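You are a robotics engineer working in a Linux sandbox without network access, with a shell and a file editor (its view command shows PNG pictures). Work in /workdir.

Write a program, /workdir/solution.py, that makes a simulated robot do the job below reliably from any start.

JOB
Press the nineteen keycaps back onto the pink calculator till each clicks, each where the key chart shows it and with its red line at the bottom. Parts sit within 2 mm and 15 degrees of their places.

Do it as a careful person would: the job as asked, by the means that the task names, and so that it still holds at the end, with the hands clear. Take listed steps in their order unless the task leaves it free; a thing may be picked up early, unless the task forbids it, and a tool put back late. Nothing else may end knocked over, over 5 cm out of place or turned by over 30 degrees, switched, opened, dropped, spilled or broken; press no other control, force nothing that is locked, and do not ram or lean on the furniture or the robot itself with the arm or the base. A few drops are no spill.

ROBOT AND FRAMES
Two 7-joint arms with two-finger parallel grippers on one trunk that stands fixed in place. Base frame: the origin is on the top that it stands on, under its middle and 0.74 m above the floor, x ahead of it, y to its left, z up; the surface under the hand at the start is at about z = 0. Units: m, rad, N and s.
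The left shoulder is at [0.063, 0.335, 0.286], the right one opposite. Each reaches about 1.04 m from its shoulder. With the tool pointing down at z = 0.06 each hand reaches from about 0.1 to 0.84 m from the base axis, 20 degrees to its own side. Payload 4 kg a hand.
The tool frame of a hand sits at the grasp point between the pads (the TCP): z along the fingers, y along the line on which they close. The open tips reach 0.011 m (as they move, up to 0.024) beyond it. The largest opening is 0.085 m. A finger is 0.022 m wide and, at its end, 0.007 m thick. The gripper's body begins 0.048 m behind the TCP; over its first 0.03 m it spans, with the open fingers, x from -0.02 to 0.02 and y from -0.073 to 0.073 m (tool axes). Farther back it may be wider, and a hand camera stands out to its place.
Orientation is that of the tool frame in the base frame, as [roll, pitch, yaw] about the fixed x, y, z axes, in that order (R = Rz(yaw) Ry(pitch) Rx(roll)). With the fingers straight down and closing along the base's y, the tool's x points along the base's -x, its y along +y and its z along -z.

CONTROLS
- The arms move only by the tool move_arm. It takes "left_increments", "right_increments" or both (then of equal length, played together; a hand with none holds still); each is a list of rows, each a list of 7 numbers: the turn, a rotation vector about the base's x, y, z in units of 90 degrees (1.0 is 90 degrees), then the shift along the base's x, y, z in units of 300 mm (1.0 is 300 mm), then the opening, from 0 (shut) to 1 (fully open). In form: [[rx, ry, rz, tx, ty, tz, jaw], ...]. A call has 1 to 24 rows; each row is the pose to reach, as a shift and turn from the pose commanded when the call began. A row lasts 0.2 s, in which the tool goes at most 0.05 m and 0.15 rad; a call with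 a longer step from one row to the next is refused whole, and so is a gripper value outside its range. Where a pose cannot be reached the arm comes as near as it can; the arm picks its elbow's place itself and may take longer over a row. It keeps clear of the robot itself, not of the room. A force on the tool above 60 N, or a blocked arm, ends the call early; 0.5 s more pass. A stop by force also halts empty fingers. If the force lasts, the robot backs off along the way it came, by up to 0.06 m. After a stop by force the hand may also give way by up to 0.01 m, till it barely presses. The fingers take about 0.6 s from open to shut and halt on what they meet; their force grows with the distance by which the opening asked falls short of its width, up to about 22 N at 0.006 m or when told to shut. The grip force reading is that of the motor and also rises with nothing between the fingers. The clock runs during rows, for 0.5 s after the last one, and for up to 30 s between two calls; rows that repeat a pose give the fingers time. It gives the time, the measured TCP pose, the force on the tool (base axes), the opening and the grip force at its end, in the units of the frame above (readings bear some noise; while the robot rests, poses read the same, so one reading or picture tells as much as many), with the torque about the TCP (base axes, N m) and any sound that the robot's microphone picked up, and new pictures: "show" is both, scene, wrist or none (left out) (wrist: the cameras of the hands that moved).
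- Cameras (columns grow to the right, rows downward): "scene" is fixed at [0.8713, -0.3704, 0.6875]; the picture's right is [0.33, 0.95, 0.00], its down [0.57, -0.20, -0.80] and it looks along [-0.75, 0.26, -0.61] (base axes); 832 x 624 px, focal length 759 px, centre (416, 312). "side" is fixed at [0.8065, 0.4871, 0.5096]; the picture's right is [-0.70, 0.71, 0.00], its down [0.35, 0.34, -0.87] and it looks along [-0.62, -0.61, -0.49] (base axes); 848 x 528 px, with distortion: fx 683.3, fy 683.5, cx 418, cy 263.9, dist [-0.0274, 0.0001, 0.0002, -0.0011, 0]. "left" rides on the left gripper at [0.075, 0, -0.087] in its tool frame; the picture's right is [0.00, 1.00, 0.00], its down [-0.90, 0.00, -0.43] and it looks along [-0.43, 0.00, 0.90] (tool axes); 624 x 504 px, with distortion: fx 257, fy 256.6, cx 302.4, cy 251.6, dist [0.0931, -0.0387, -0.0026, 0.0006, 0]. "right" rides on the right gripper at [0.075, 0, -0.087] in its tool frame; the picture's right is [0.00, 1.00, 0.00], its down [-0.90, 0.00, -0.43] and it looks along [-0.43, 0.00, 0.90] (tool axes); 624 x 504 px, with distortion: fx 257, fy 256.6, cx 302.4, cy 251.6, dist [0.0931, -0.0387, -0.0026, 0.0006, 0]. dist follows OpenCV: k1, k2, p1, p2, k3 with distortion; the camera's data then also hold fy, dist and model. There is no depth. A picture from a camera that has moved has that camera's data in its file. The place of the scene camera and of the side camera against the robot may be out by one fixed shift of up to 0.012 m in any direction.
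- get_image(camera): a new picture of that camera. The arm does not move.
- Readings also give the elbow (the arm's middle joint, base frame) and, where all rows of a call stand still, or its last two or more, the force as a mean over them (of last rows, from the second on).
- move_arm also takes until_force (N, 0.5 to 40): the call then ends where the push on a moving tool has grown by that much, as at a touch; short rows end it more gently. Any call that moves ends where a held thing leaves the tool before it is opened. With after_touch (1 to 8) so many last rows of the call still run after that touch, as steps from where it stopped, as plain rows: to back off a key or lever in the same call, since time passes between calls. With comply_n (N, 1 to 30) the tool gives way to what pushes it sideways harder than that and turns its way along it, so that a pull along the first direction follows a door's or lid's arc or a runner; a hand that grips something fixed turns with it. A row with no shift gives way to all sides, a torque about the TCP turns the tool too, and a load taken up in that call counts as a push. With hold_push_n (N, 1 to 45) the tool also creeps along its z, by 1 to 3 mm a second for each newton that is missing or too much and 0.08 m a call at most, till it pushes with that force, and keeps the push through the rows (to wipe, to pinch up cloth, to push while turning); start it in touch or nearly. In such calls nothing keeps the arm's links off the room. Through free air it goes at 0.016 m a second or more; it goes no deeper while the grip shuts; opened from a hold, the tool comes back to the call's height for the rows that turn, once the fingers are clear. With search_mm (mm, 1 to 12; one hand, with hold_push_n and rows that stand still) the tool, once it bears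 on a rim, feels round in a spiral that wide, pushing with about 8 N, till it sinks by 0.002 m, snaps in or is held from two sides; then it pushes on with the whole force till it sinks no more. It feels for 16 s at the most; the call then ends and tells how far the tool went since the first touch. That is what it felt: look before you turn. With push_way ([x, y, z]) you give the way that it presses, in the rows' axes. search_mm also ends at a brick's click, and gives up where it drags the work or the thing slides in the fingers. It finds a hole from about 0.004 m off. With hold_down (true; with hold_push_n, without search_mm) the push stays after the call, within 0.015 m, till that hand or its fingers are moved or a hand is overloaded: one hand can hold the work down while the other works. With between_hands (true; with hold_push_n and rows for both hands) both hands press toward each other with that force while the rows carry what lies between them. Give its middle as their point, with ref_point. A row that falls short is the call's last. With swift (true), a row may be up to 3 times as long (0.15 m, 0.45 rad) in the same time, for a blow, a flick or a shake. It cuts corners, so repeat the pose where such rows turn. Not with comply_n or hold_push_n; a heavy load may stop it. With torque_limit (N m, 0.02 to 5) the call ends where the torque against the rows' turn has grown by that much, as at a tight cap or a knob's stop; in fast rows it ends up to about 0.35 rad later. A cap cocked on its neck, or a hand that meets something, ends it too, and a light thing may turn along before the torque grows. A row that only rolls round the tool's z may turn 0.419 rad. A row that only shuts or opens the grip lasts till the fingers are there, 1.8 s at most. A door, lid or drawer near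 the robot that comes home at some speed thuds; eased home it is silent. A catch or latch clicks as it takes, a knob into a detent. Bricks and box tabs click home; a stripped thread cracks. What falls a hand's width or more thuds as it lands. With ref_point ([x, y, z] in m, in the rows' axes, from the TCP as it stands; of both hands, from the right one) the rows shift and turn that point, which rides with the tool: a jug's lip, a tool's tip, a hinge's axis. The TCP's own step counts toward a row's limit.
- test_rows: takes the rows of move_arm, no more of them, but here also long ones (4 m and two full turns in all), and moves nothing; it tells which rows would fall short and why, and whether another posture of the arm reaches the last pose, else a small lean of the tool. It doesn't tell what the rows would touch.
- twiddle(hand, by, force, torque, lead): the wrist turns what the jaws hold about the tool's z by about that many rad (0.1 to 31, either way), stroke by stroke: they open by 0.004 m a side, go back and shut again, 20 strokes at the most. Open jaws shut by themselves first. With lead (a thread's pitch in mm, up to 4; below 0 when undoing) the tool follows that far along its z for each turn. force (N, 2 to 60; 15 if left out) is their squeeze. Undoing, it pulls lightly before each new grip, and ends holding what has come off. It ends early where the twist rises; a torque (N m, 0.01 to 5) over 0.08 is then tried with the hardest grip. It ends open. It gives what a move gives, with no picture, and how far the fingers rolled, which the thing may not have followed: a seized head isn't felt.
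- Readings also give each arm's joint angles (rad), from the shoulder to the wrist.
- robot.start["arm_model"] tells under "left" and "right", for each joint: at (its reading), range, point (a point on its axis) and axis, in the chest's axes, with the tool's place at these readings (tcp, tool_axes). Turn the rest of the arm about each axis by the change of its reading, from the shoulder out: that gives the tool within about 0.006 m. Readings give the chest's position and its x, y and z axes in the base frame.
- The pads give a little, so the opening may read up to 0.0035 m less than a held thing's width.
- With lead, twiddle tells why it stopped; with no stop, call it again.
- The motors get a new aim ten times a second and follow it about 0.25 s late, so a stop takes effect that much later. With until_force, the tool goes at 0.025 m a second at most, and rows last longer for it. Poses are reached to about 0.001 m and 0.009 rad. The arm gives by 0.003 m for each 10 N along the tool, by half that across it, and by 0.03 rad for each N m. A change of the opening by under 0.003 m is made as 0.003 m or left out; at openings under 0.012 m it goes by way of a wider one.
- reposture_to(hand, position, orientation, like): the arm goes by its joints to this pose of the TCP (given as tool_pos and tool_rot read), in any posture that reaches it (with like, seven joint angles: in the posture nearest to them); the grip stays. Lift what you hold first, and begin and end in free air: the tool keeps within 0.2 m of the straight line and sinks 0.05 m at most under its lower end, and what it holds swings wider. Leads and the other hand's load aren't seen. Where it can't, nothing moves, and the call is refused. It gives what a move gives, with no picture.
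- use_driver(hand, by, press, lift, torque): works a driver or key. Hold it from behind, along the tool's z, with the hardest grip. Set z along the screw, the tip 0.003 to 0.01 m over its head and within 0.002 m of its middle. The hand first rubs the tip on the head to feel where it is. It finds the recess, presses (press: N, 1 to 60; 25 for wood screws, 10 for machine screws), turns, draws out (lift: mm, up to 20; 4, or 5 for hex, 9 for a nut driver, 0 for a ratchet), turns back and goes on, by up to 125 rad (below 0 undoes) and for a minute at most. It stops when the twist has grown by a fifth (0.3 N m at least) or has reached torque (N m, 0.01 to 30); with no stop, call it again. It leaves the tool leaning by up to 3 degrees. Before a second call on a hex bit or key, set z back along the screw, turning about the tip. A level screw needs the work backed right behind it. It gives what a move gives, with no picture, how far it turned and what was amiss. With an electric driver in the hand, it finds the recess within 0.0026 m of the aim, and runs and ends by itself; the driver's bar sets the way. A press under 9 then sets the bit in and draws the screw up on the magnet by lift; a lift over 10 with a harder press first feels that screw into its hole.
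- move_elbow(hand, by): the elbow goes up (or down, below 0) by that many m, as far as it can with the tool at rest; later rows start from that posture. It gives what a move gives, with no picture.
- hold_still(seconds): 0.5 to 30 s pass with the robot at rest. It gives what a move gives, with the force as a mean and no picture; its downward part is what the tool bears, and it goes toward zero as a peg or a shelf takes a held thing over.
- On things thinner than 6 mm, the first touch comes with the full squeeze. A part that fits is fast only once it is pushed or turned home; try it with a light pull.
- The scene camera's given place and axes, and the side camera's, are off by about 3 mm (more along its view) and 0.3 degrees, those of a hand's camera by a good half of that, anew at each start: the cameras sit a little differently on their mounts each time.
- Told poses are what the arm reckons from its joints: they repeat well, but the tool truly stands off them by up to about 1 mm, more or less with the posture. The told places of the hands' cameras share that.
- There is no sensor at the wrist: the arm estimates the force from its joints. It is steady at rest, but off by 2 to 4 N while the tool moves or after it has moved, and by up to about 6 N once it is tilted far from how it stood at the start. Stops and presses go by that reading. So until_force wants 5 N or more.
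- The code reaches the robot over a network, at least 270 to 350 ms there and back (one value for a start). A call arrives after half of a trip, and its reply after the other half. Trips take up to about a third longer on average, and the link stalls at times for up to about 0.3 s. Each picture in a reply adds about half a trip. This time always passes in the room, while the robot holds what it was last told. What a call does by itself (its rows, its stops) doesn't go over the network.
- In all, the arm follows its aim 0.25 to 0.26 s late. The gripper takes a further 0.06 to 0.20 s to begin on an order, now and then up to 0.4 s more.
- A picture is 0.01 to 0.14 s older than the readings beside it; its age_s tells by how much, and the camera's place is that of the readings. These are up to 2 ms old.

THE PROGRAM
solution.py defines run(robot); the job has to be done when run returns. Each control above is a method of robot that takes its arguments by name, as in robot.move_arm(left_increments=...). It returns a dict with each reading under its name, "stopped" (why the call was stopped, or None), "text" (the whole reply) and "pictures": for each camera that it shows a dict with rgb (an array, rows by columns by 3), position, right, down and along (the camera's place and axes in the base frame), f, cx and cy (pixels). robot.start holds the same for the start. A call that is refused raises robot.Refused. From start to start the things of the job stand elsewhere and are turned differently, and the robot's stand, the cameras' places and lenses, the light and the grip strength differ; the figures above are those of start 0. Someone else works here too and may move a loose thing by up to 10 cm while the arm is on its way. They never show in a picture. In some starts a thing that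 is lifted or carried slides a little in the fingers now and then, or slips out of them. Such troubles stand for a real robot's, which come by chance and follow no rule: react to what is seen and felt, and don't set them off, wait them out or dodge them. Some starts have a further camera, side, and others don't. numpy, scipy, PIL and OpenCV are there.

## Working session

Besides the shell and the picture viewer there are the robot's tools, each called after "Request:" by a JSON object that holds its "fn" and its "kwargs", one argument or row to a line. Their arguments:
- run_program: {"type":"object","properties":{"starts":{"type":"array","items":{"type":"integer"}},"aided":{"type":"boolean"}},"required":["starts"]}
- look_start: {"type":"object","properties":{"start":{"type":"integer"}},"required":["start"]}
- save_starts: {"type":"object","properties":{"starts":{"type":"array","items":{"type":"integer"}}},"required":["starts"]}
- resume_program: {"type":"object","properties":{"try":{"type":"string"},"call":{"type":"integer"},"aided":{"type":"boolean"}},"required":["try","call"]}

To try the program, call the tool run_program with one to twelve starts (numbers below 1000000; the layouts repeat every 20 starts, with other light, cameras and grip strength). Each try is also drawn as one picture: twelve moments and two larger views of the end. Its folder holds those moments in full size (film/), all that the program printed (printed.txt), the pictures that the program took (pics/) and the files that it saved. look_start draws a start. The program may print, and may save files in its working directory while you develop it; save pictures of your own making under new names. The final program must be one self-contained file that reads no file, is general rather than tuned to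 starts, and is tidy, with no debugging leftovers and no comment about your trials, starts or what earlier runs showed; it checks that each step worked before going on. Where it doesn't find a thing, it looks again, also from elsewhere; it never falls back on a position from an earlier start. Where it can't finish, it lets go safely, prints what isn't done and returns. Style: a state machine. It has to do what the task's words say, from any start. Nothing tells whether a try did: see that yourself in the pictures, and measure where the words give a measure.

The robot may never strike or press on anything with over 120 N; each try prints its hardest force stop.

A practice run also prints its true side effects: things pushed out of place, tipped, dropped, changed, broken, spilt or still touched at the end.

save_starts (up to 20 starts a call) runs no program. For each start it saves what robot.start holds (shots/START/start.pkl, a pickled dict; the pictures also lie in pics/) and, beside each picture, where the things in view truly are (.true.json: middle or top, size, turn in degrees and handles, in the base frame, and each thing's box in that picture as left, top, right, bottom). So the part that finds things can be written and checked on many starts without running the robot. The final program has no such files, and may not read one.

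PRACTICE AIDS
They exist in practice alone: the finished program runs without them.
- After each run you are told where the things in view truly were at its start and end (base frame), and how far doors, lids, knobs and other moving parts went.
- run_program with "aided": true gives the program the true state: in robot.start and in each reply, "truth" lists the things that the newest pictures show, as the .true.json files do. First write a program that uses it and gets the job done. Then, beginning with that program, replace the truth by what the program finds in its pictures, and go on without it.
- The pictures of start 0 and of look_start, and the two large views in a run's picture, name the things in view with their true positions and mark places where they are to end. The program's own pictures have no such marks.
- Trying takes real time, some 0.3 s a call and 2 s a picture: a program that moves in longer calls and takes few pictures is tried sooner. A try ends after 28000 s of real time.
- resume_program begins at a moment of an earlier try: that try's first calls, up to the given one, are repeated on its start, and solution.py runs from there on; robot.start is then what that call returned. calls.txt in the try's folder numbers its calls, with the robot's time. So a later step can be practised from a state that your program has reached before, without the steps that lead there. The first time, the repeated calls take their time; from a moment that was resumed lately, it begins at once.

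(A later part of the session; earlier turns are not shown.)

View /workdir/work/a.png

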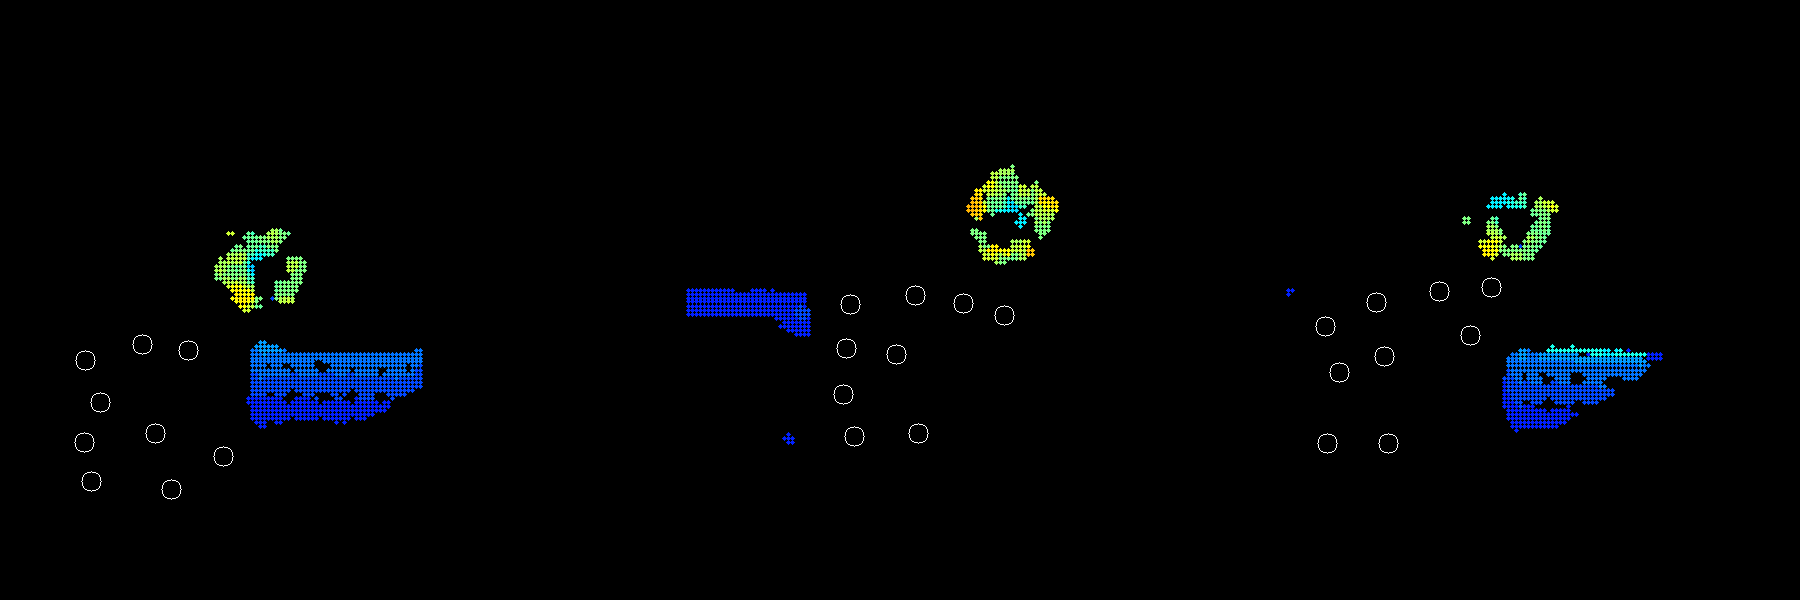

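```bash
cd /workdir; ls; ls runs; cat src/10_head.py; cat src/20_vision.py
```

```text
pics
runs
shots
solution.py
src
start0
work
002_start0
003_start0
004_start2
005_start0
006_start11
006_start15
006_start5
"""Puts the nineteen keycaps back on the pink calculator, as the key chart shows them.

The hand cameras read the key chart, find the caps and the keyboard and map what stands in the
way. A state machine then takes one cap at a time: look, grip by the top edge, carry, line up
over the stem, let go just above the neighbouring caps, press home with shut fingers, check.
"""
from dataclasses import dataclass, field

import cv2
import numpy as np
from scipy.optimize import least_squares, linear_sum_assignment
from scipy.spatial import cKDTree
from scipy.spatial.transform import Rotation

# The keys (m).
ROWS, COLS = 4, 5
CAP_RADIUS, CAP_HEIGHT = 0.010, 0.011
RIM_RADIUS = 0.0095            # the gold rim of a cap's face
LINE_DROP = 0.0054             # the red line below the middle of the face
KEY_PITCH = 0.027
STEM_Z = 0.023                 # the middle of a blue stem
SEATED_Z = 0.031               # the face of a cap that is home

# The calculator's body, from the middle of its keys (m).
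BOARD_FRONT, BOARD_BACK, BOARD_SIDE = -0.059, 0.102, 0.075
DISPLAY_FRONT, DISPLAY_Z = 0.058, 0.036

# The chart (m).
CHART_PITCH = 0.030
CHART_SCALE = 1.57             # its print against that of the caps

UP = np.array([0.0, 0.0, 1.0])


def wrap(angle):
    return (angle + np.pi) % (2 * np.pi) - np.pi


def heading(angle):
    return np.array([np.cos(angle), np.sin(angle), 0.0])


def spin(angle):
    return Rotation.from_rotvec(angle * UP).as_matrix()


def at_height(point, z):
    return np.array([point[0], point[1], z])


def gap(a, b):
    """Distance between two places as seen from above."""
    return float(np.hypot(a[0] - b[0], a[1] - b[1]))


# ---------------------------------------------------------------------------------------------
# Pictures
# ---------------------------------------------------------------------------------------------

class View:
    """One picture of a hand camera; mount corrects the camera's told place and axes."""

    def __init__(self, picture, mount=np.zeros(6)):
        self.picture = picture
        self.rgb = np.asarray(picture["rgb"], np.float32)
        self.focal = np.array([picture["f"], picture.get("fy", picture["f"])], float)
        self.centre = np.array([picture["cx"], picture["cy"]], float)
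        self.dist = np.array(picture.get("dist", np.zeros(5)), float)
        self.finger_row = self.centre[1] + 0.12 * self.focal[1]
        self.remount(mount)

    def remount(self, mount):
        axes = np.array([self.picture[k] for k in ("right", "down", "along")], float)
        self.position = np.array(self.picture["position"], float) + mount[:3] @ axes
        self.axes = Rotation.from_rotvec(mount[3:]).as_matrix() @ axes

    def pixels(self, points):
        local = (np.asarray(points) - self.position) @ self.axes.T
        depth = np.maximum(local[..., 2], 1e-3)
        x, y = local[..., 0] / depth, local[..., 1] / depth
        k1, k2, p1, p2, k3 = self.dist
        r2 = np.minimum(x * x + y * y, 2.6)
        radial = 1 + r2 * (k1 + r2 * (k2 + r2 * k3))
        u = x * radial + 2 * p1 * x * y + p2 * (r2 + 2 * x * x)
        v = y * radial + 2 * p2 * x * y + p1 * (r2 + 2 * y * y)
        return np.stack([u, v], -1) * self.focal + self.centre

    def rays(self, pixels):
        flat = (np.asarray(pixels, float).reshape(-1, 1, 2) - self.centre) / self.focal
        flat = cv2.undistortPointsIter(flat, np.eye(3), self.dist, None, None, (3, 20, 1e-8))
        return np.c_[flat.reshape(-1, 2), np.ones(len(flat))] @ self.axes

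    def on_level(self, pixels, z):
        rays = self.rays(pixels)
        return self.position + rays * ((z - self.position[2]) / np.minimum(rays[:, 2:], -0.05))

    def colours(self, points):
        """The colours at a two-dimensional array of points."""
        uv = self.pixels(points).astype(np.float32)
        return cv2.remap(self.rgb, uv[..., 0], uv[..., 1], cv2.INTER_CUBIC,
                         borderMode=cv2.BORDER_REPLICATE).clip(0, 255)

    def shows(self, points, border=0.0):
        """Whether the points lie in the part of the picture that the fingers never cover."""
        uv = self.pixels(points)
        return ((uv[..., 0] > border) & (uv[..., 0] < self.rgb.shape[1] - 1 - border)
                & (uv[..., 1] > border) & (uv[..., 1] < self.finger_row - border))

    def detail(self, point):
        """Pixels a metre on a level surface at the point, along its most shortened direction."""
        uv = self.pixels(point + np.array([[0, 0, 0], [1e-3, 0, 0], [0, 1e-3, 0]]))
        return float(np.linalg.svd((uv[1:] - uv[0]) / 1e-3, compute_uv=False)[1])

    def level_grid(self, z, step, reach=0.33):
        """A grid of points on a level plane, covering the near part of the picture."""
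        height, width = self.rgb.shape[:2]
        outline = self.on_level([(u, v) for u in (0, width / 2, width) for v in (0, 0.8 * height)], z)
        low = np.maximum(outline.min(0), self.position - reach)
        high = np.minimum(outline.max(0), self.position + reach)
        x, y = np.meshgrid(np.arange(low[0], high[0], step), np.arange(low[1], high[1], step), indexing="ij")
        return np.stack([x, y, np.full_like(x, z)], -1)


def tints(rgb):
    """Redness and yellowness; a colour cast only shifts them."""
    log = np.log(rgb + 15.0)
    return log[..., 0] - log[..., 1], log[..., 1] - log[..., 2]


def peaks(score, size, floor):
    """Indices of the local maxima above a floor, strongest first."""
    found = np.argwhere((score >= cv2.dilate(score, np.ones((size, size), np.uint8))) & (score > floor))
    return found[np.argsort(-score[found[:, 0], found[:, 1]])]


def ring_kernel(step, ring, beside):
    """A filter that gives the mean over one band of radii less the mean over others."""
    n = int(max(high for _, high in [ring, *beside]) / step) + 1
    r = np.hypot(*np.mgrid[-n:n + 1, -n:n + 1]) * step

    def band(low, high):
        weight = np.clip((r - low) / step + 0.5, 0, 1) * np.clip((high - r) / step + 0.5, 0, 1)
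        return weight / weight.sum()
    return (band(*ring) - sum(band(*b) for b in beside) / len(beside)).astype(np.float32)


# ---------------------------------------------------------------------------------------------
# The faces of the caps, and the chart that shows them
# ---------------------------------------------------------------------------------------------

FACE_STEP = 0.0003
FACE_UP, FACE_LEFT = np.mgrid[30:-31:-1, 30:-31:-1] * FACE_STEP
FACE_DISC = np.hypot(FACE_UP, FACE_LEFT) < 0.0075


def face_points(middle, up, left):
    return middle + FACE_UP[..., None] * up + FACE_LEFT[..., None] * left


def face_ink(rgb, blur):
    """The dark print and the red print of a face, against its own ground colour."""
    if blur > 0:
        rgb = cv2.GaussianBlur(rgb, (0, 0), blur / FACE_STEP)
    share = rgb / (np.percentile(rgb[FACE_DISC], 65, axis=0) + 1.0)
    return np.stack([1 - share[..., 0], share[..., 0] - share[..., 1]], -1) * [1.0, 1.3]


def zero_mean(ink):
    inside = ink[FACE_DISC]
    return (inside - inside.mean(0)).ravel()


@dataclass
class Cap:
    """A cap seen face up: the middle of its face, the way its print reads, and which key it is."""
    place: np.ndarray
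    yaw: float
    fits: np.ndarray            # likeness to each key of the chart, up to 1
    detail: float

    @property
    def key(self):
        return int(self.fits.argmax())

    @property
    def fit(self):
        return float(self.fits.max())

    @property
    def lead(self):
        return float(np.diff(np.sort(self.fits)[-2:])[0])


class Chart:
    """The key chart: where it stands, and the face that belongs at each place of the keyboard."""

    def __init__(self, view, origin, axes, cells):
        self.origin, self.axes = origin, axes       # axes: up the sheet, to its left, out of it
        self.whole = len(cells) == ROWS * COLS
        self.detail = view.detail(origin)
        self.banks = {}
        self.faces = []
        if self.whole:
            up, left = axes[0] * CHART_SCALE, axes[1] * CHART_SCALE
            self.faces = [view.colours(face_points(line + LINE_DROP * up, up, left)) for line in cells]

    def bank(self, detail):
        """For each key, its face at this sharpness and how it changes with a shift or a turn."""
        level = int(np.clip(round(4e3 / detail), 1, 6))
        if level not in self.banks:
            bases = []
            for face in self.faces:
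                ink = face_ink(face, 0.00025 + 0.00012 * level)
                d_up, d_left = (-g / FACE_STEP for g in np.gradient(ink, axis=(0, 1)))
                d_turn = d_left * FACE_UP[..., None] - d_up * FACE_LEFT[..., None]
                bases.append(np.stack([zero_mean(a) for a in (ink, -d_up, -d_left, -d_turn)], 1))
            bases = np.array(bases)
            self.banks[level] = bases, np.linalg.pinv(bases)
        return self.banks[level]

    def read(self, view, place, yaw):
        """Fits the faces of the chart to a level cap near this place and turn."""
        place, detail = np.array(place, float), view.detail(place)
        bases, inverses = self.bank(detail)
        for _ in range(7):
            up, left = heading(yaw), heading(yaw + np.pi / 2)
            ink = zero_mean(face_ink(view.colours(face_points(place, up, left)), 0.0003))
            weights = inverses @ ink
            fits = np.linalg.norm(np.einsum("knj,kj->kn", bases, weights), axis=1) / (np.linalg.norm(ink) + 1e-9)
            fits[weights[:, 0] <= 0.1] = 0.0
            gain, *move = weights[fits.argmax()]
            move = np.clip(np.array(move) / max(gain, 0.1), [-8e-4, -8e-4, -0.15], [8e-4, 8e-4, 0.15])
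            place, yaw = place + move[0] * up + move[1] * left, wrap(yaw + move[2])
            if np.hypot(move[0], move[1]) < 3e-5 and abs(move[2]) < 0.005:
                break
        return Cap(place, yaw, fits, detail)


def find_red_lines(view, z):
    """Middles and directions of short red lines, as if they lay on a level plane."""
    step = 0.0007
    grid = view.level_grid(z, step)
    red, yellow = tints(cv2.GaussianBlur(view.colours(grid), (0, 0), 0.8))
    red = cv2.morphologyEx(red - 0.5 * np.maximum(yellow - np.median(yellow), 0), cv2.MORPH_TOPHAT,
                           np.ones((13, 13), np.uint8))
    strong = (red > 0.1) & (red > 0.45 * cv2.dilate(red, np.ones((9, 9), np.uint8)))
    count, labels, stats, _ = cv2.connectedComponentsWithStats(strong.astype(np.uint8))
    lines = []
    for i in range(1, count):
        left, top, width, height, area = stats[i]
        if not 20 < area < 160:
            continue
        box = np.s_[top:top + height, left:left + width]
        points, weights = grid[box][labels[box] == i], red[box][labels[box] == i]
        middle = weights @ points / weights.sum()
        spread, directions = np.linalg.eigh(np.cov(points[:, :2].T))
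        if spread[1] > 3 * spread[0] and 0.0018 < np.sqrt(spread[1]) < 0.0045 and view.shows(middle, 6):
            lines.append((middle, np.append(directions[:, 1], 0.0)))
    return lines


def grow_lattice(points, seed, along):
    """The points that form a lattice of about the chart's pitch with the seed, by (row, column)."""
    cells = {(0, 0): seed}
    for cell, way in (((0, 1), along), ((1, 0), np.cross(along, UP))):
        offsets = points - points[seed]
        misses = np.linalg.norm(offsets - CHART_PITCH * way, axis=1)
        if misses.min() > 0.35 * CHART_PITCH:
            return cells
        cells[cell] = int(misses.argmin())
    while True:
        known = np.array([(*cell, 1) for cell in cells], float)
        found = {}
        for cell in {(r + a, c + b) for r, c in cells for a, b in ((0, 1), (1, 0), (0, -1), (-1, 0))} - set(cells):
            near = 1 / (0.5 + np.linalg.norm(known[:, :2] - cell, axis=1))[:, None] ** 2
            model = np.linalg.lstsq(known * near, points[list(cells.values())] * near, rcond=None)[0]
            misses = np.linalg.norm(points - np.array([*cell, 1]) @ model, axis=1)
            if misses.min() < 0.17 * CHART_PITCH and misses.argmin() not in cells.values():
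                found[cell] = int(misses.argmin())
        if not found:
            return cells
        cells.update(found)


def find_chart(view):
    """The chart from the lattice of its red lines; it may be seen only in part."""
    lines = find_red_lines(view, 0.025)
    points = np.array([middle for middle, _ in lines])
    cells = max((grow_lattice(points, i, along) for i, (_, along) in enumerate(lines)), key=len, default={})
    index = np.array(list(cells), float).reshape(-1, 2)
    if len(cells) < 8 or np.ptp(index, axis=0).min() < 1:
        return None
    index -= (index.max(0) + index.min(0)) / 2
    sheet = np.c_[-index * CHART_PITCH, np.zeros(len(index))]
    seen = view.pixels(points[list(cells.values())])
    start = np.linalg.lstsq(np.c_[sheet[:, :2], np.ones(len(sheet))], points[list(cells.values())], rcond=None)[0]
    level = spin(np.arctan2(start[0, 1], start[0, 0]))

    def pose(x):
        return x[:3], (Rotation.from_rotvec(x[3:]).as_matrix() @ level).T

    def misses(x):
        origin, axes = pose(x)
        return (view.pixels(origin + sheet @ axes) - seen).ravel()

    fit = min((least_squares(misses, [*start[2], *(tilt * level[:, 1])], x_scale=[0.01] * 3 + [0.2] * 3)
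               for tilt in (-0.35, 0.35)), key=lambda result: result.cost)
    origin, axes = pose(fit.x)
    if np.sqrt(np.mean(fit.fun ** 2)) > 1.0 or not -0.02 < origin[2] < 0.1:
        return None
    lines = origin + sheet @ axes
    offsets = np.array([a * axes[0] + b * axes[1] for a in np.arange(4, 13) * 1e-3 for b in np.arange(-4, 5) * 1e-3])
    if view.colours(lines[:, None] + offsets).mean() > view.colours(lines[:, None] - offsets).mean():
        axes, index = axes * [[-1], [-1], [1]], -index          # the print stands above its red line
    lines = lines[np.lexsort((index[:, 1], index[:, 0]))]
    tops = lines + 2 * LINE_DROP * CHART_SCALE * axes[0]
    whole = tuple(np.ptp(index, axis=0)) == (ROWS - 1, COLS - 1) and view.shows(tops, 6).all()
    return Chart(view, origin, axes, lines if whole else [])


def line_direction(view, place):
    """The turn of a face as its red line tells it, and how plainly the line stands out."""
    angles = np.linspace(-np.pi, np.pi, 72, endpoint=False)
    up = np.stack([np.cos(angles), np.sin(angles), 0 * angles], -1)[:, None]
    across = np.linspace(-0.0025, 0.0025, 5)[None, :, None] * np.cross(UP, up)
    red = np.max([tints(view.colours(place - drop * up + across))[0].mean(1)
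                  for drop in LINE_DROP + np.array([-8e-4, 0, 8e-4])], axis=0)
    return angles[red.argmax()], float(red.max() - np.median(red))


def find_caps(view, chart, z, near=None, reach=0.33):
    """The caps that lie face up with their faces at about this height."""
    step = 0.0007
    if near is None:
        grid = view.level_grid(z, step, reach)
    else:
        span = np.arange(-reach - 0.016, reach + 0.016, step)
        grid = at_height(near, z) + np.stack(np.meshgrid(span, span, [0.0], indexing="ij"), -1)[:, :, 0]
    red, yellow = tints(view.colours(grid))
    rim = ring_kernel(step, (RIM_RADIUS - 7e-4, RIM_RADIUS + 7e-4), [(0.0065, 0.008), (0.0115, 0.013)])
    score = cv2.filter2D(yellow, -1, rim)
    caps = []
    for i, j in peaks(score, 17, 0.03)[:60]:
        place = grid[i, j]
        uv = view.pixels(place)
        if uv.min() < 8 or uv[0] > view.rgb.shape[1] - 8 or view.detail(place) < 550:
            continue
        yaw, plain = line_direction(view, place)
        if plain > 0.06:
            cap = chart.read(view, place, yaw)
            if cap.fit > 0.8 and gap(cap.place, place) < 0.003 and all(gap(cap.place, c.place) > 0.012 for c in caps):
                caps.append(cap)
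    return caps
```

```bash
cd /workdir; cat src/30_board.py; cat work/lib.py; cat work/base.py; cat solution.py | head -150
```

```text
# ---------------------------------------------------------------------------------------------
# The keyboard
# ---------------------------------------------------------------------------------------------

KEY_OFFSETS = KEY_PITCH * np.array([((ROWS - 1) / 2 - row, (COLS - 1) / 2 - col, 0.0)
                                    for row in range(ROWS) for col in range(COLS)])


@dataclass
class Board:
    """The keyboard: the middle of its keys, and the way towards its display."""
    middle: np.ndarray
    yaw: float

    def keys(self, z):
        return at_height(self.middle, z) + KEY_OFFSETS @ spin(self.yaw).T

    def local(self, points):
        return (points - at_height(self.middle, 0.0)) @ spin(self.yaw)

    def covers(self, point, margin=0.0):
        along, across, _ = self.local(point)
        return BOARD_FRONT - margin < along < BOARD_BACK + margin and abs(across) < BOARD_SIDE + margin


@dataclass
class Sighting:
    """The keyboard as one picture shows it."""
    board: Board
    stems: dict                 # key -> pixel of its bare stem
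    caps: dict                  # key -> the cap that sits at its place
    unseen: set                 # keys in plain view that show neither


def find_pink(view):
    """The middle of the largest pink patch on the table, if it is large enough for the calculator."""
    step = 0.003
    grid = view.level_grid(0.015, step, 0.45)
    colours = view.colours(grid)
    red, yellow = tints(colours)
    seen = view.shows(grid)
    ground = seen & (colours[..., 1] > np.percentile(colours[..., 1][seen], 60))
    pink = (seen & (red - np.median(red[ground]) > 0.17) & (yellow - np.median(yellow[ground]) < 0.0)
            & (colours[..., 0] > 0.55 * np.median(colours[..., 0][ground])))
    pink = cv2.morphologyEx(pink.astype(np.uint8), cv2.MORPH_OPEN, np.ones((2, 2), np.uint8))
    pink = cv2.morphologyEx(pink, cv2.MORPH_CLOSE, np.ones((9, 9), np.uint8))
    count, labels, stats, _ = cv2.connectedComponentsWithStats(pink)
    if count < 2 or stats[1:, 4].max() * step ** 2 < 0.003:
        return None
    return grid[labels == 1 + stats[1:, 4].argmax()].mean(0)


def find_stems(view):
    """Pixels of the blue stems that stand whole and alone on their dark housings."""
    rgb = cv2.GaussianBlur(view.rgb, (0, 0), 0.5)
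    white = np.percentile(rgb[:int(view.finger_row)].reshape(-1, 3), 90, axis=0)
    blue = rgb[..., 2] / white[2] - rgb[..., 0] / white[0]
    count, labels, stats, _ = cv2.connectedComponentsWithStats((blue > 0.13).astype(np.uint8))
    stems = []
    for i in range(1, count):
        left, top, width, height, area = stats[i]
        if area < 9 or min(left, top) < 2 or left + width > blue.shape[1] - 2 or top + height > blue.shape[0] - 2:
            continue
        box = np.s_[top - 1:top + height + 1, left - 1:left + width + 1]
        peak = blue[box].max()
        weight = np.clip(blue[box] / peak * 5 - 1, 0, 1) * cv2.dilate((labels[box] == i).astype(np.uint8), None)
        v, u = np.mgrid[box]
        pixel = np.array([(weight * u).sum(), (weight * v).sum()]) / weight.sum()
        place = view.on_level(pixel, STEM_Z)[0]
        steps = view.pixels(place + np.array([[1e-3, 0, 0], [0, 1e-3, 0], [0, 0, 1e-3]])) - pixel
        outline = 25 * sum(abs(np.linalg.det(steps[list(pair)])) for pair in ((0, 1), (0, 2), (1, 2)))
        if peak > 0.2 and 0.62 < weight.sum() / outline < 1.7 and view.detail(place) > 550:
            stems.append(pixel)
    return np.array(stems).reshape(-1, 2)


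def fit_board(guess, stems, caps):
    """Moves a guess onto the stems and caps near its keys; returns it with what it matched."""
    board, at_stem, at_cap = guess, {}, {}
    for tolerance in (0.011, 0.006, 0.003, 0.0018):
        keys = board.keys(0.0)[:, :2]
        at_stem = {int(d.argmin()): i for i, stem in enumerate(stems)
                   if (d := np.linalg.norm(keys - stem[:2], axis=1)).min() < tolerance}
        at_cap = {cap.key: i for i, cap in enumerate(caps) if gap(keys[cap.key], cap.place) < tolerance}
        if len(at_stem) + len(at_cap) < 3:
            return None
        seen = np.array([stems[i][:2] for i in at_stem.values()] + [caps[i].place[:2] for i in at_cap.values()])
        model = KEY_OFFSETS[[*at_stem, *at_cap], :2]
        weight = 1 / (1 + (np.linalg.norm(seen - keys[[*at_stem, *at_cap]], axis=1) / (0.25 * tolerance)) ** 2)
        weight /= weight.sum()
        a, b = (model - weight @ model) @ [1, 1j], (seen - weight @ seen) @ [1, 1j]
        yaw = float(np.angle(weight @ (b * a.conj())))
        board = Board(at_height(weight @ seen - spin(yaw)[:2, :2] @ (weight @ model), 0.0), yaw)
    return board, at_stem, at_cap


def find_board(view, chart, guess=None):
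    """The keyboard from its bare stems and the caps on it; None unless the picture settles it."""
    pixels = find_stems(view)
    stems = view.on_level(pixels, STEM_Z) if len(pixels) else []
    caps = find_caps(view, chart, SEATED_Z, reach=0.22)
    guesses = [] if guess is None else [guess]
    guesses += [Board(cap.place - spin(cap.yaw) @ KEY_OFFSETS[cap.key], cap.yaw) for cap in caps]
    fits = [fit for fit in (fit_board(g, stems, caps) for g in guesses) if fit]
    if not fits:
        return None
    board, at_stem, at_cap = max(fits, key=lambda fit: len(fit[1]) + 1.5 * len(fit[2]))
    keys = board.keys(SEATED_Z)
    on_keys = {key: cap for key in range(len(keys)) for cap in caps if gap(cap.place, keys[key]) < 0.006}
    unseen = {key for key in np.flatnonzero(view.shows(keys, 25)) if key not in at_stem and key not in on_keys}
    astray = [s for s in stems if board.covers(s, 0.03) and min(gap(s, key) for key in keys) > 0.006]
    if len(at_stem) + len(at_cap) < 5 or astray or len(unseen) > (3 if at_cap else 0):
        return None
    return Sighting(board, {key: pixels[i] for key, i in at_stem.items()}, on_keys, unseen)


def calibrate(views, sightings):
    """The error of a hand camera's mount, from pictures of the keyboard at different turns of the wrist."""
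    marks = []
    for view, sighting in zip(views, sightings):
        caps = {key: cap for key, cap in sighting.caps.items() if cap.key == key}
        marks.append((list(sighting.stems) + list(caps), [STEM_Z] * len(sighting.stems) + [SEATED_Z] * len(caps),
                      np.array([*sighting.stems.values(), *(view.pixels(cap.place) for cap in caps.values())])))

    def misses(x):
        keys, result = Board(x[:2], x[2]).keys(0.0), [x[3:6] / 0.005, x[6:] / 0.008]
        for view, (index, heights, pixels) in zip(views, marks):
            view.remount(x[3:])
            result.append((view.pixels(keys[index] + np.outer(heights, UP)) - pixels).ravel())
        return np.concatenate(result)

    first = sightings[0].board
    fit = least_squares(misses, [*first.middle[:2], first.yaw, *np.zeros(6)], loss="soft_l1", f_scale=0.5, x_scale=1e-3)
    return fit.x[3:] if np.median(np.abs(fit.fun)) < 0.5 and np.abs(fit.x[3:6]).max() < 0.007 else None


# ---------------------------------------------------------------------------------------------
# What stands on the table
# ---------------------------------------------------------------------------------------------

def find_standing(views):
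    """Points above the table that the first picture has in common with the others (a plane sweep)."""
    first = views[0]
    size = (first.rgb.shape[1], int(first.finger_row))

    def lens(view):
        return np.array([[view.focal[0], 0, view.centre[0]], [0, view.focal[1], view.centre[1]], [0, 0, 1]])

    def texture(view):
        log = np.log(cv2.GaussianBlur(view.rgb, (0, 0), 0.7) + 25)
        fine = cv2.undistort(log - cv2.GaussianBlur(log, (0, 0), 5), lens(view), view.dist)[:size[1]]
        return np.ascontiguousarray(fine)

    images = [texture(view) for view in views]
    back = first.axes.T @ np.linalg.inv(lens(first))
    drops = 1 / np.linspace(1 / 1.2, 1 / 0.11, 90)
    costs = np.zeros((len(drops), size[1], size[0]), np.float32)
    for cost, drop in zip(costs, drops):
        for view, image in zip(views[1:], images[1:]):
            warp = lens(view) @ view.axes @ (np.eye(3) - np.outer(first.position - view.position, UP) / drop) @ back
            moved = cv2.warpPerspective(image, warp, size, flags=cv2.INTER_LINEAR | cv2.WARP_INVERSE_MAP)
            cost += cv2.blur(cv2.absdiff(moved, images[0]).sum(-1), (7, 7)) / (len(views) - 1)
    best, lowest = costs.argmin(0), costs.min(0)
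    costs[np.abs(np.arange(len(drops), dtype=np.int16)[:, None, None] - best.astype(np.int16)) <= 3] = np.inf
    contrast = cv2.blur(np.abs(images[0]).sum(-1), (7, 7))
    sure = (lowest < 0.72 * costs.min(0)) & (lowest < 0.55 * contrast) & (np.abs(images[0]).sum(-1) > 0.15)
    v, u = np.nonzero(sure)
    rays = np.c_[u, v, np.ones(len(u))] @ back.T
    points = first.position - rays * (drops[best[v, u]] / rays[:, 2])[:, None]
    points = points[(points[:, 2] > 0.022) & (np.linalg.norm(points - first.position, axis=1) < 0.45)]
    points = points[cKDTree(points).query_ball_point(points, 0.007, return_length=True) >= 20]
    return np.unique(np.round(points / 0.004), axis=0) * 0.004


import glob,pickle,numpy as np,cv2,sys,time
def load_src():
    return ''.join(open(f).read() for f in sorted(glob.glob('/workdir/src/*.py')))
open('/workdir/work/sol.py','w').write(load_src())
sys.path.insert(0,'/workdir/work')
from sol import *
def pics(run):
    log=pickle.load(open(f'/workdir/runs/{run}/log.pkl','rb'))
    return [p for r in log for k,p in (r.get('pictures') or {}).items() if k in('left','right')]
NAMES='ON 7 8 9 / C 4 5 6 x % 1 2 3 - 00 0 . = +'.split()
import numpy as np, cv2, pickle, json
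from scipy.spatial.transform import Rotation as Rot

def down(yaw=0.0, lean=0.0):
    """tool pointing down; yaw about base z; lean about tool y"""
    return Rot.from_euler('z', yaw).as_matrix() @ np.diag([-1., 1, -1]) @ Rot.from_euler('y', lean).as_matrix()

class Arm:
    def __init__(s, robot, name, sh):
        s.r, s.n, s.sh = robot, name, sh
        s.p, s.R = s.pose()
        s.jaw = min(1, s.get('opening') / 0.085)
    def get(s, k): return s.sh['last'][s.n + '_' + k]
    def pose(s):
        return np.array(s.get('tool_pos')), Rot.from_euler('xyz', s.get('tool_rot')).as_matrix()
    def call(s, rows, **kw):
        r = s.r.move_arm(**{s.n + '_increments': rows}, **kw)
        s.sh['last'] = r
        s.sh['log'].append(r)
        return r
    def go(s, p=None, R=None, jaw=None, step=0.04, hold=0, **kw):
        p = s.p if p is None else np.array(p, float); R = s.R if R is None else R
        if jaw is not None: s.jaw = jaw
        while True:
            d = p - s.p; w = Rot.from_matrix(R @ s.R.T).as_rotvec()
            n = max(1, int(np.ceil(max(np.linalg.norm(d) / step, np.linalg.norm(w) / 0.14))))
            m = min(n, 24 - hold)
            rows = [list(w * (i + 1) / n / (np.pi / 2)) + list(d * (i + 1) / n / 0.3) + [s.jaw] for i in range(m)]
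            k = dict(kw)
            if m == n: rows += [rows[-1]] * hold
            else: k.pop('show', None)
            r = s.call([[float(x) for x in q] for q in rows], **k)
            if r['stopped']:
                s.p, s.R = s.pose(); print('STOPPED', r['stopped']); return r
            s.p = s.p + d * m / n; s.R = Rot.from_rotvec(w * m / n).as_matrix() @ s.R
            if m == n: return r
def brief(a):
    p, R = a.pose()
    return f"{a.n} t={a.sh['last']['time']} p={p} err={np.round((p-a.p)*1e3,1)} F={a.get('force')} T={a.get('ft_torque')} op={a.get('opening')} gf={a.get('grip_force')} q={a.get('joint angles')}"
import numpy as np, cv2, pickle, json
from scipy.spatial.transform import Rotation as Rot

def down(yaw=0.0, lean=0.0):
    """tool pointing down; yaw about base z; lean about tool y"""
    return Rot.from_euler('z', yaw).as_matrix() @ np.diag([-1., 1, -1]) @ Rot.from_euler('y', lean).as_matrix()

class Arm:
    def __init__(s, robot, name, sh):
        s.r, s.n, s.sh = robot, name, sh
        s.p, s.R = s.pose()
        s.jaw = min(1, s.get('opening') / 0.085)
    def get(s, k): return s.sh['last'][s.n + '_' + k]
    def pose(s):
        return np.array(s.get('tool_pos')), Rot.from_euler('xyz', s.get('tool_rot')).as_matrix()
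    def call(s, rows, **kw):
        r = s.r.move_arm(**{s.n + '_increments': rows}, **kw)
        s.sh['last'] = r
        s.sh['log'].append(r)
        return r
    def go(s, p=None, R=None, jaw=None, step=0.04, hold=0, **kw):
        p = s.p if p is None else np.array(p, float); R = s.R if R is None else R
        if jaw is not None: s.jaw = jaw
        while True:
            d = p - s.p; w = Rot.from_matrix(R @ s.R.T).as_rotvec()
            n = max(1, int(np.ceil(max(np.linalg.norm(d) / step, np.linalg.norm(w) / 0.14))))
            m = min(n, 24 - hold)
            rows = [list(w * (i + 1) / n / (np.pi / 2)) + list(d * (i + 1) / n / 0.3) + [s.jaw] for i in range(m)]
            k = dict(kw)
            if m == n: rows += [rows[-1]] * hold
            else: k.pop('show', None)
            r = s.call([[float(x) for x in q] for q in rows], **k)
            if r['stopped']:
                s.p, s.R = s.pose(); print('STOPPED', r['stopped']); return r
            s.p = s.p + d * m / n; s.R = Rot.from_rotvec(w * m / n).as_matrix() @ s.R
            if m == n: return r
def brief(a):
    p, R = a.pose()
    return f"{a.n} t={a.sh['last']['time']} p={p} err={np.round((p-a.p)*1e3,1)} F={a.get('force')} T={a.get('ft_torque')} op={a.get('opening')} gf={a.get('grip_force')} q={a.get('joint angles')}"
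def run(robot):
    sh = {'last': robot.start, 'log': []}
    L = Arm(robot, 'left', sh); Rr = Arm(robot, 'right', sh)
    def V(A,p,yaw,lean=0):
        r=A.go(p,down(yaw,lean),show='wrist',hold=1)
        if np.linalg.norm(A.pose()[0]-A.p)>0.003: print('short',p); A.p,A.R=A.pose()
    L.go([0.42,0.2,0.3])
    for p in [(0.41,-0.36,0.27),(0.41,-0.32,0.27),(0.37,-0.36,0.27)]: V(Rr,p,0.5)
    V(Rr,(0.29,-0.36,0.22),0.5); V(Rr,(0.29,-0.36,0.15),0.5)
    V(Rr,(0.30,-0.16,0.16),1.6); V(Rr,(0.26,-0.14,0.09),1.8)
    Rr.go([0.3,-0.2,0.3],down(1.6)); Rr.go([0.42,-0.5,0.35],down(0.5))
    V(L,(0.40,0.24,0.22),0);V(L,(0.28,0.22,0.2),0);V(L,(0.31,0.16,0.09),0);V(L,(0.28,0.0,0.16),0);V(L,(0.27,0.0,0.09),0);V(L,(0.25,0.0,0.09),1.5);V(L,(0.25,0.0,0.09),3.0)
    pickle.dump([r for r in sh['log'] if r.get('pictures')], open('log.pkl', 'wb'))
```

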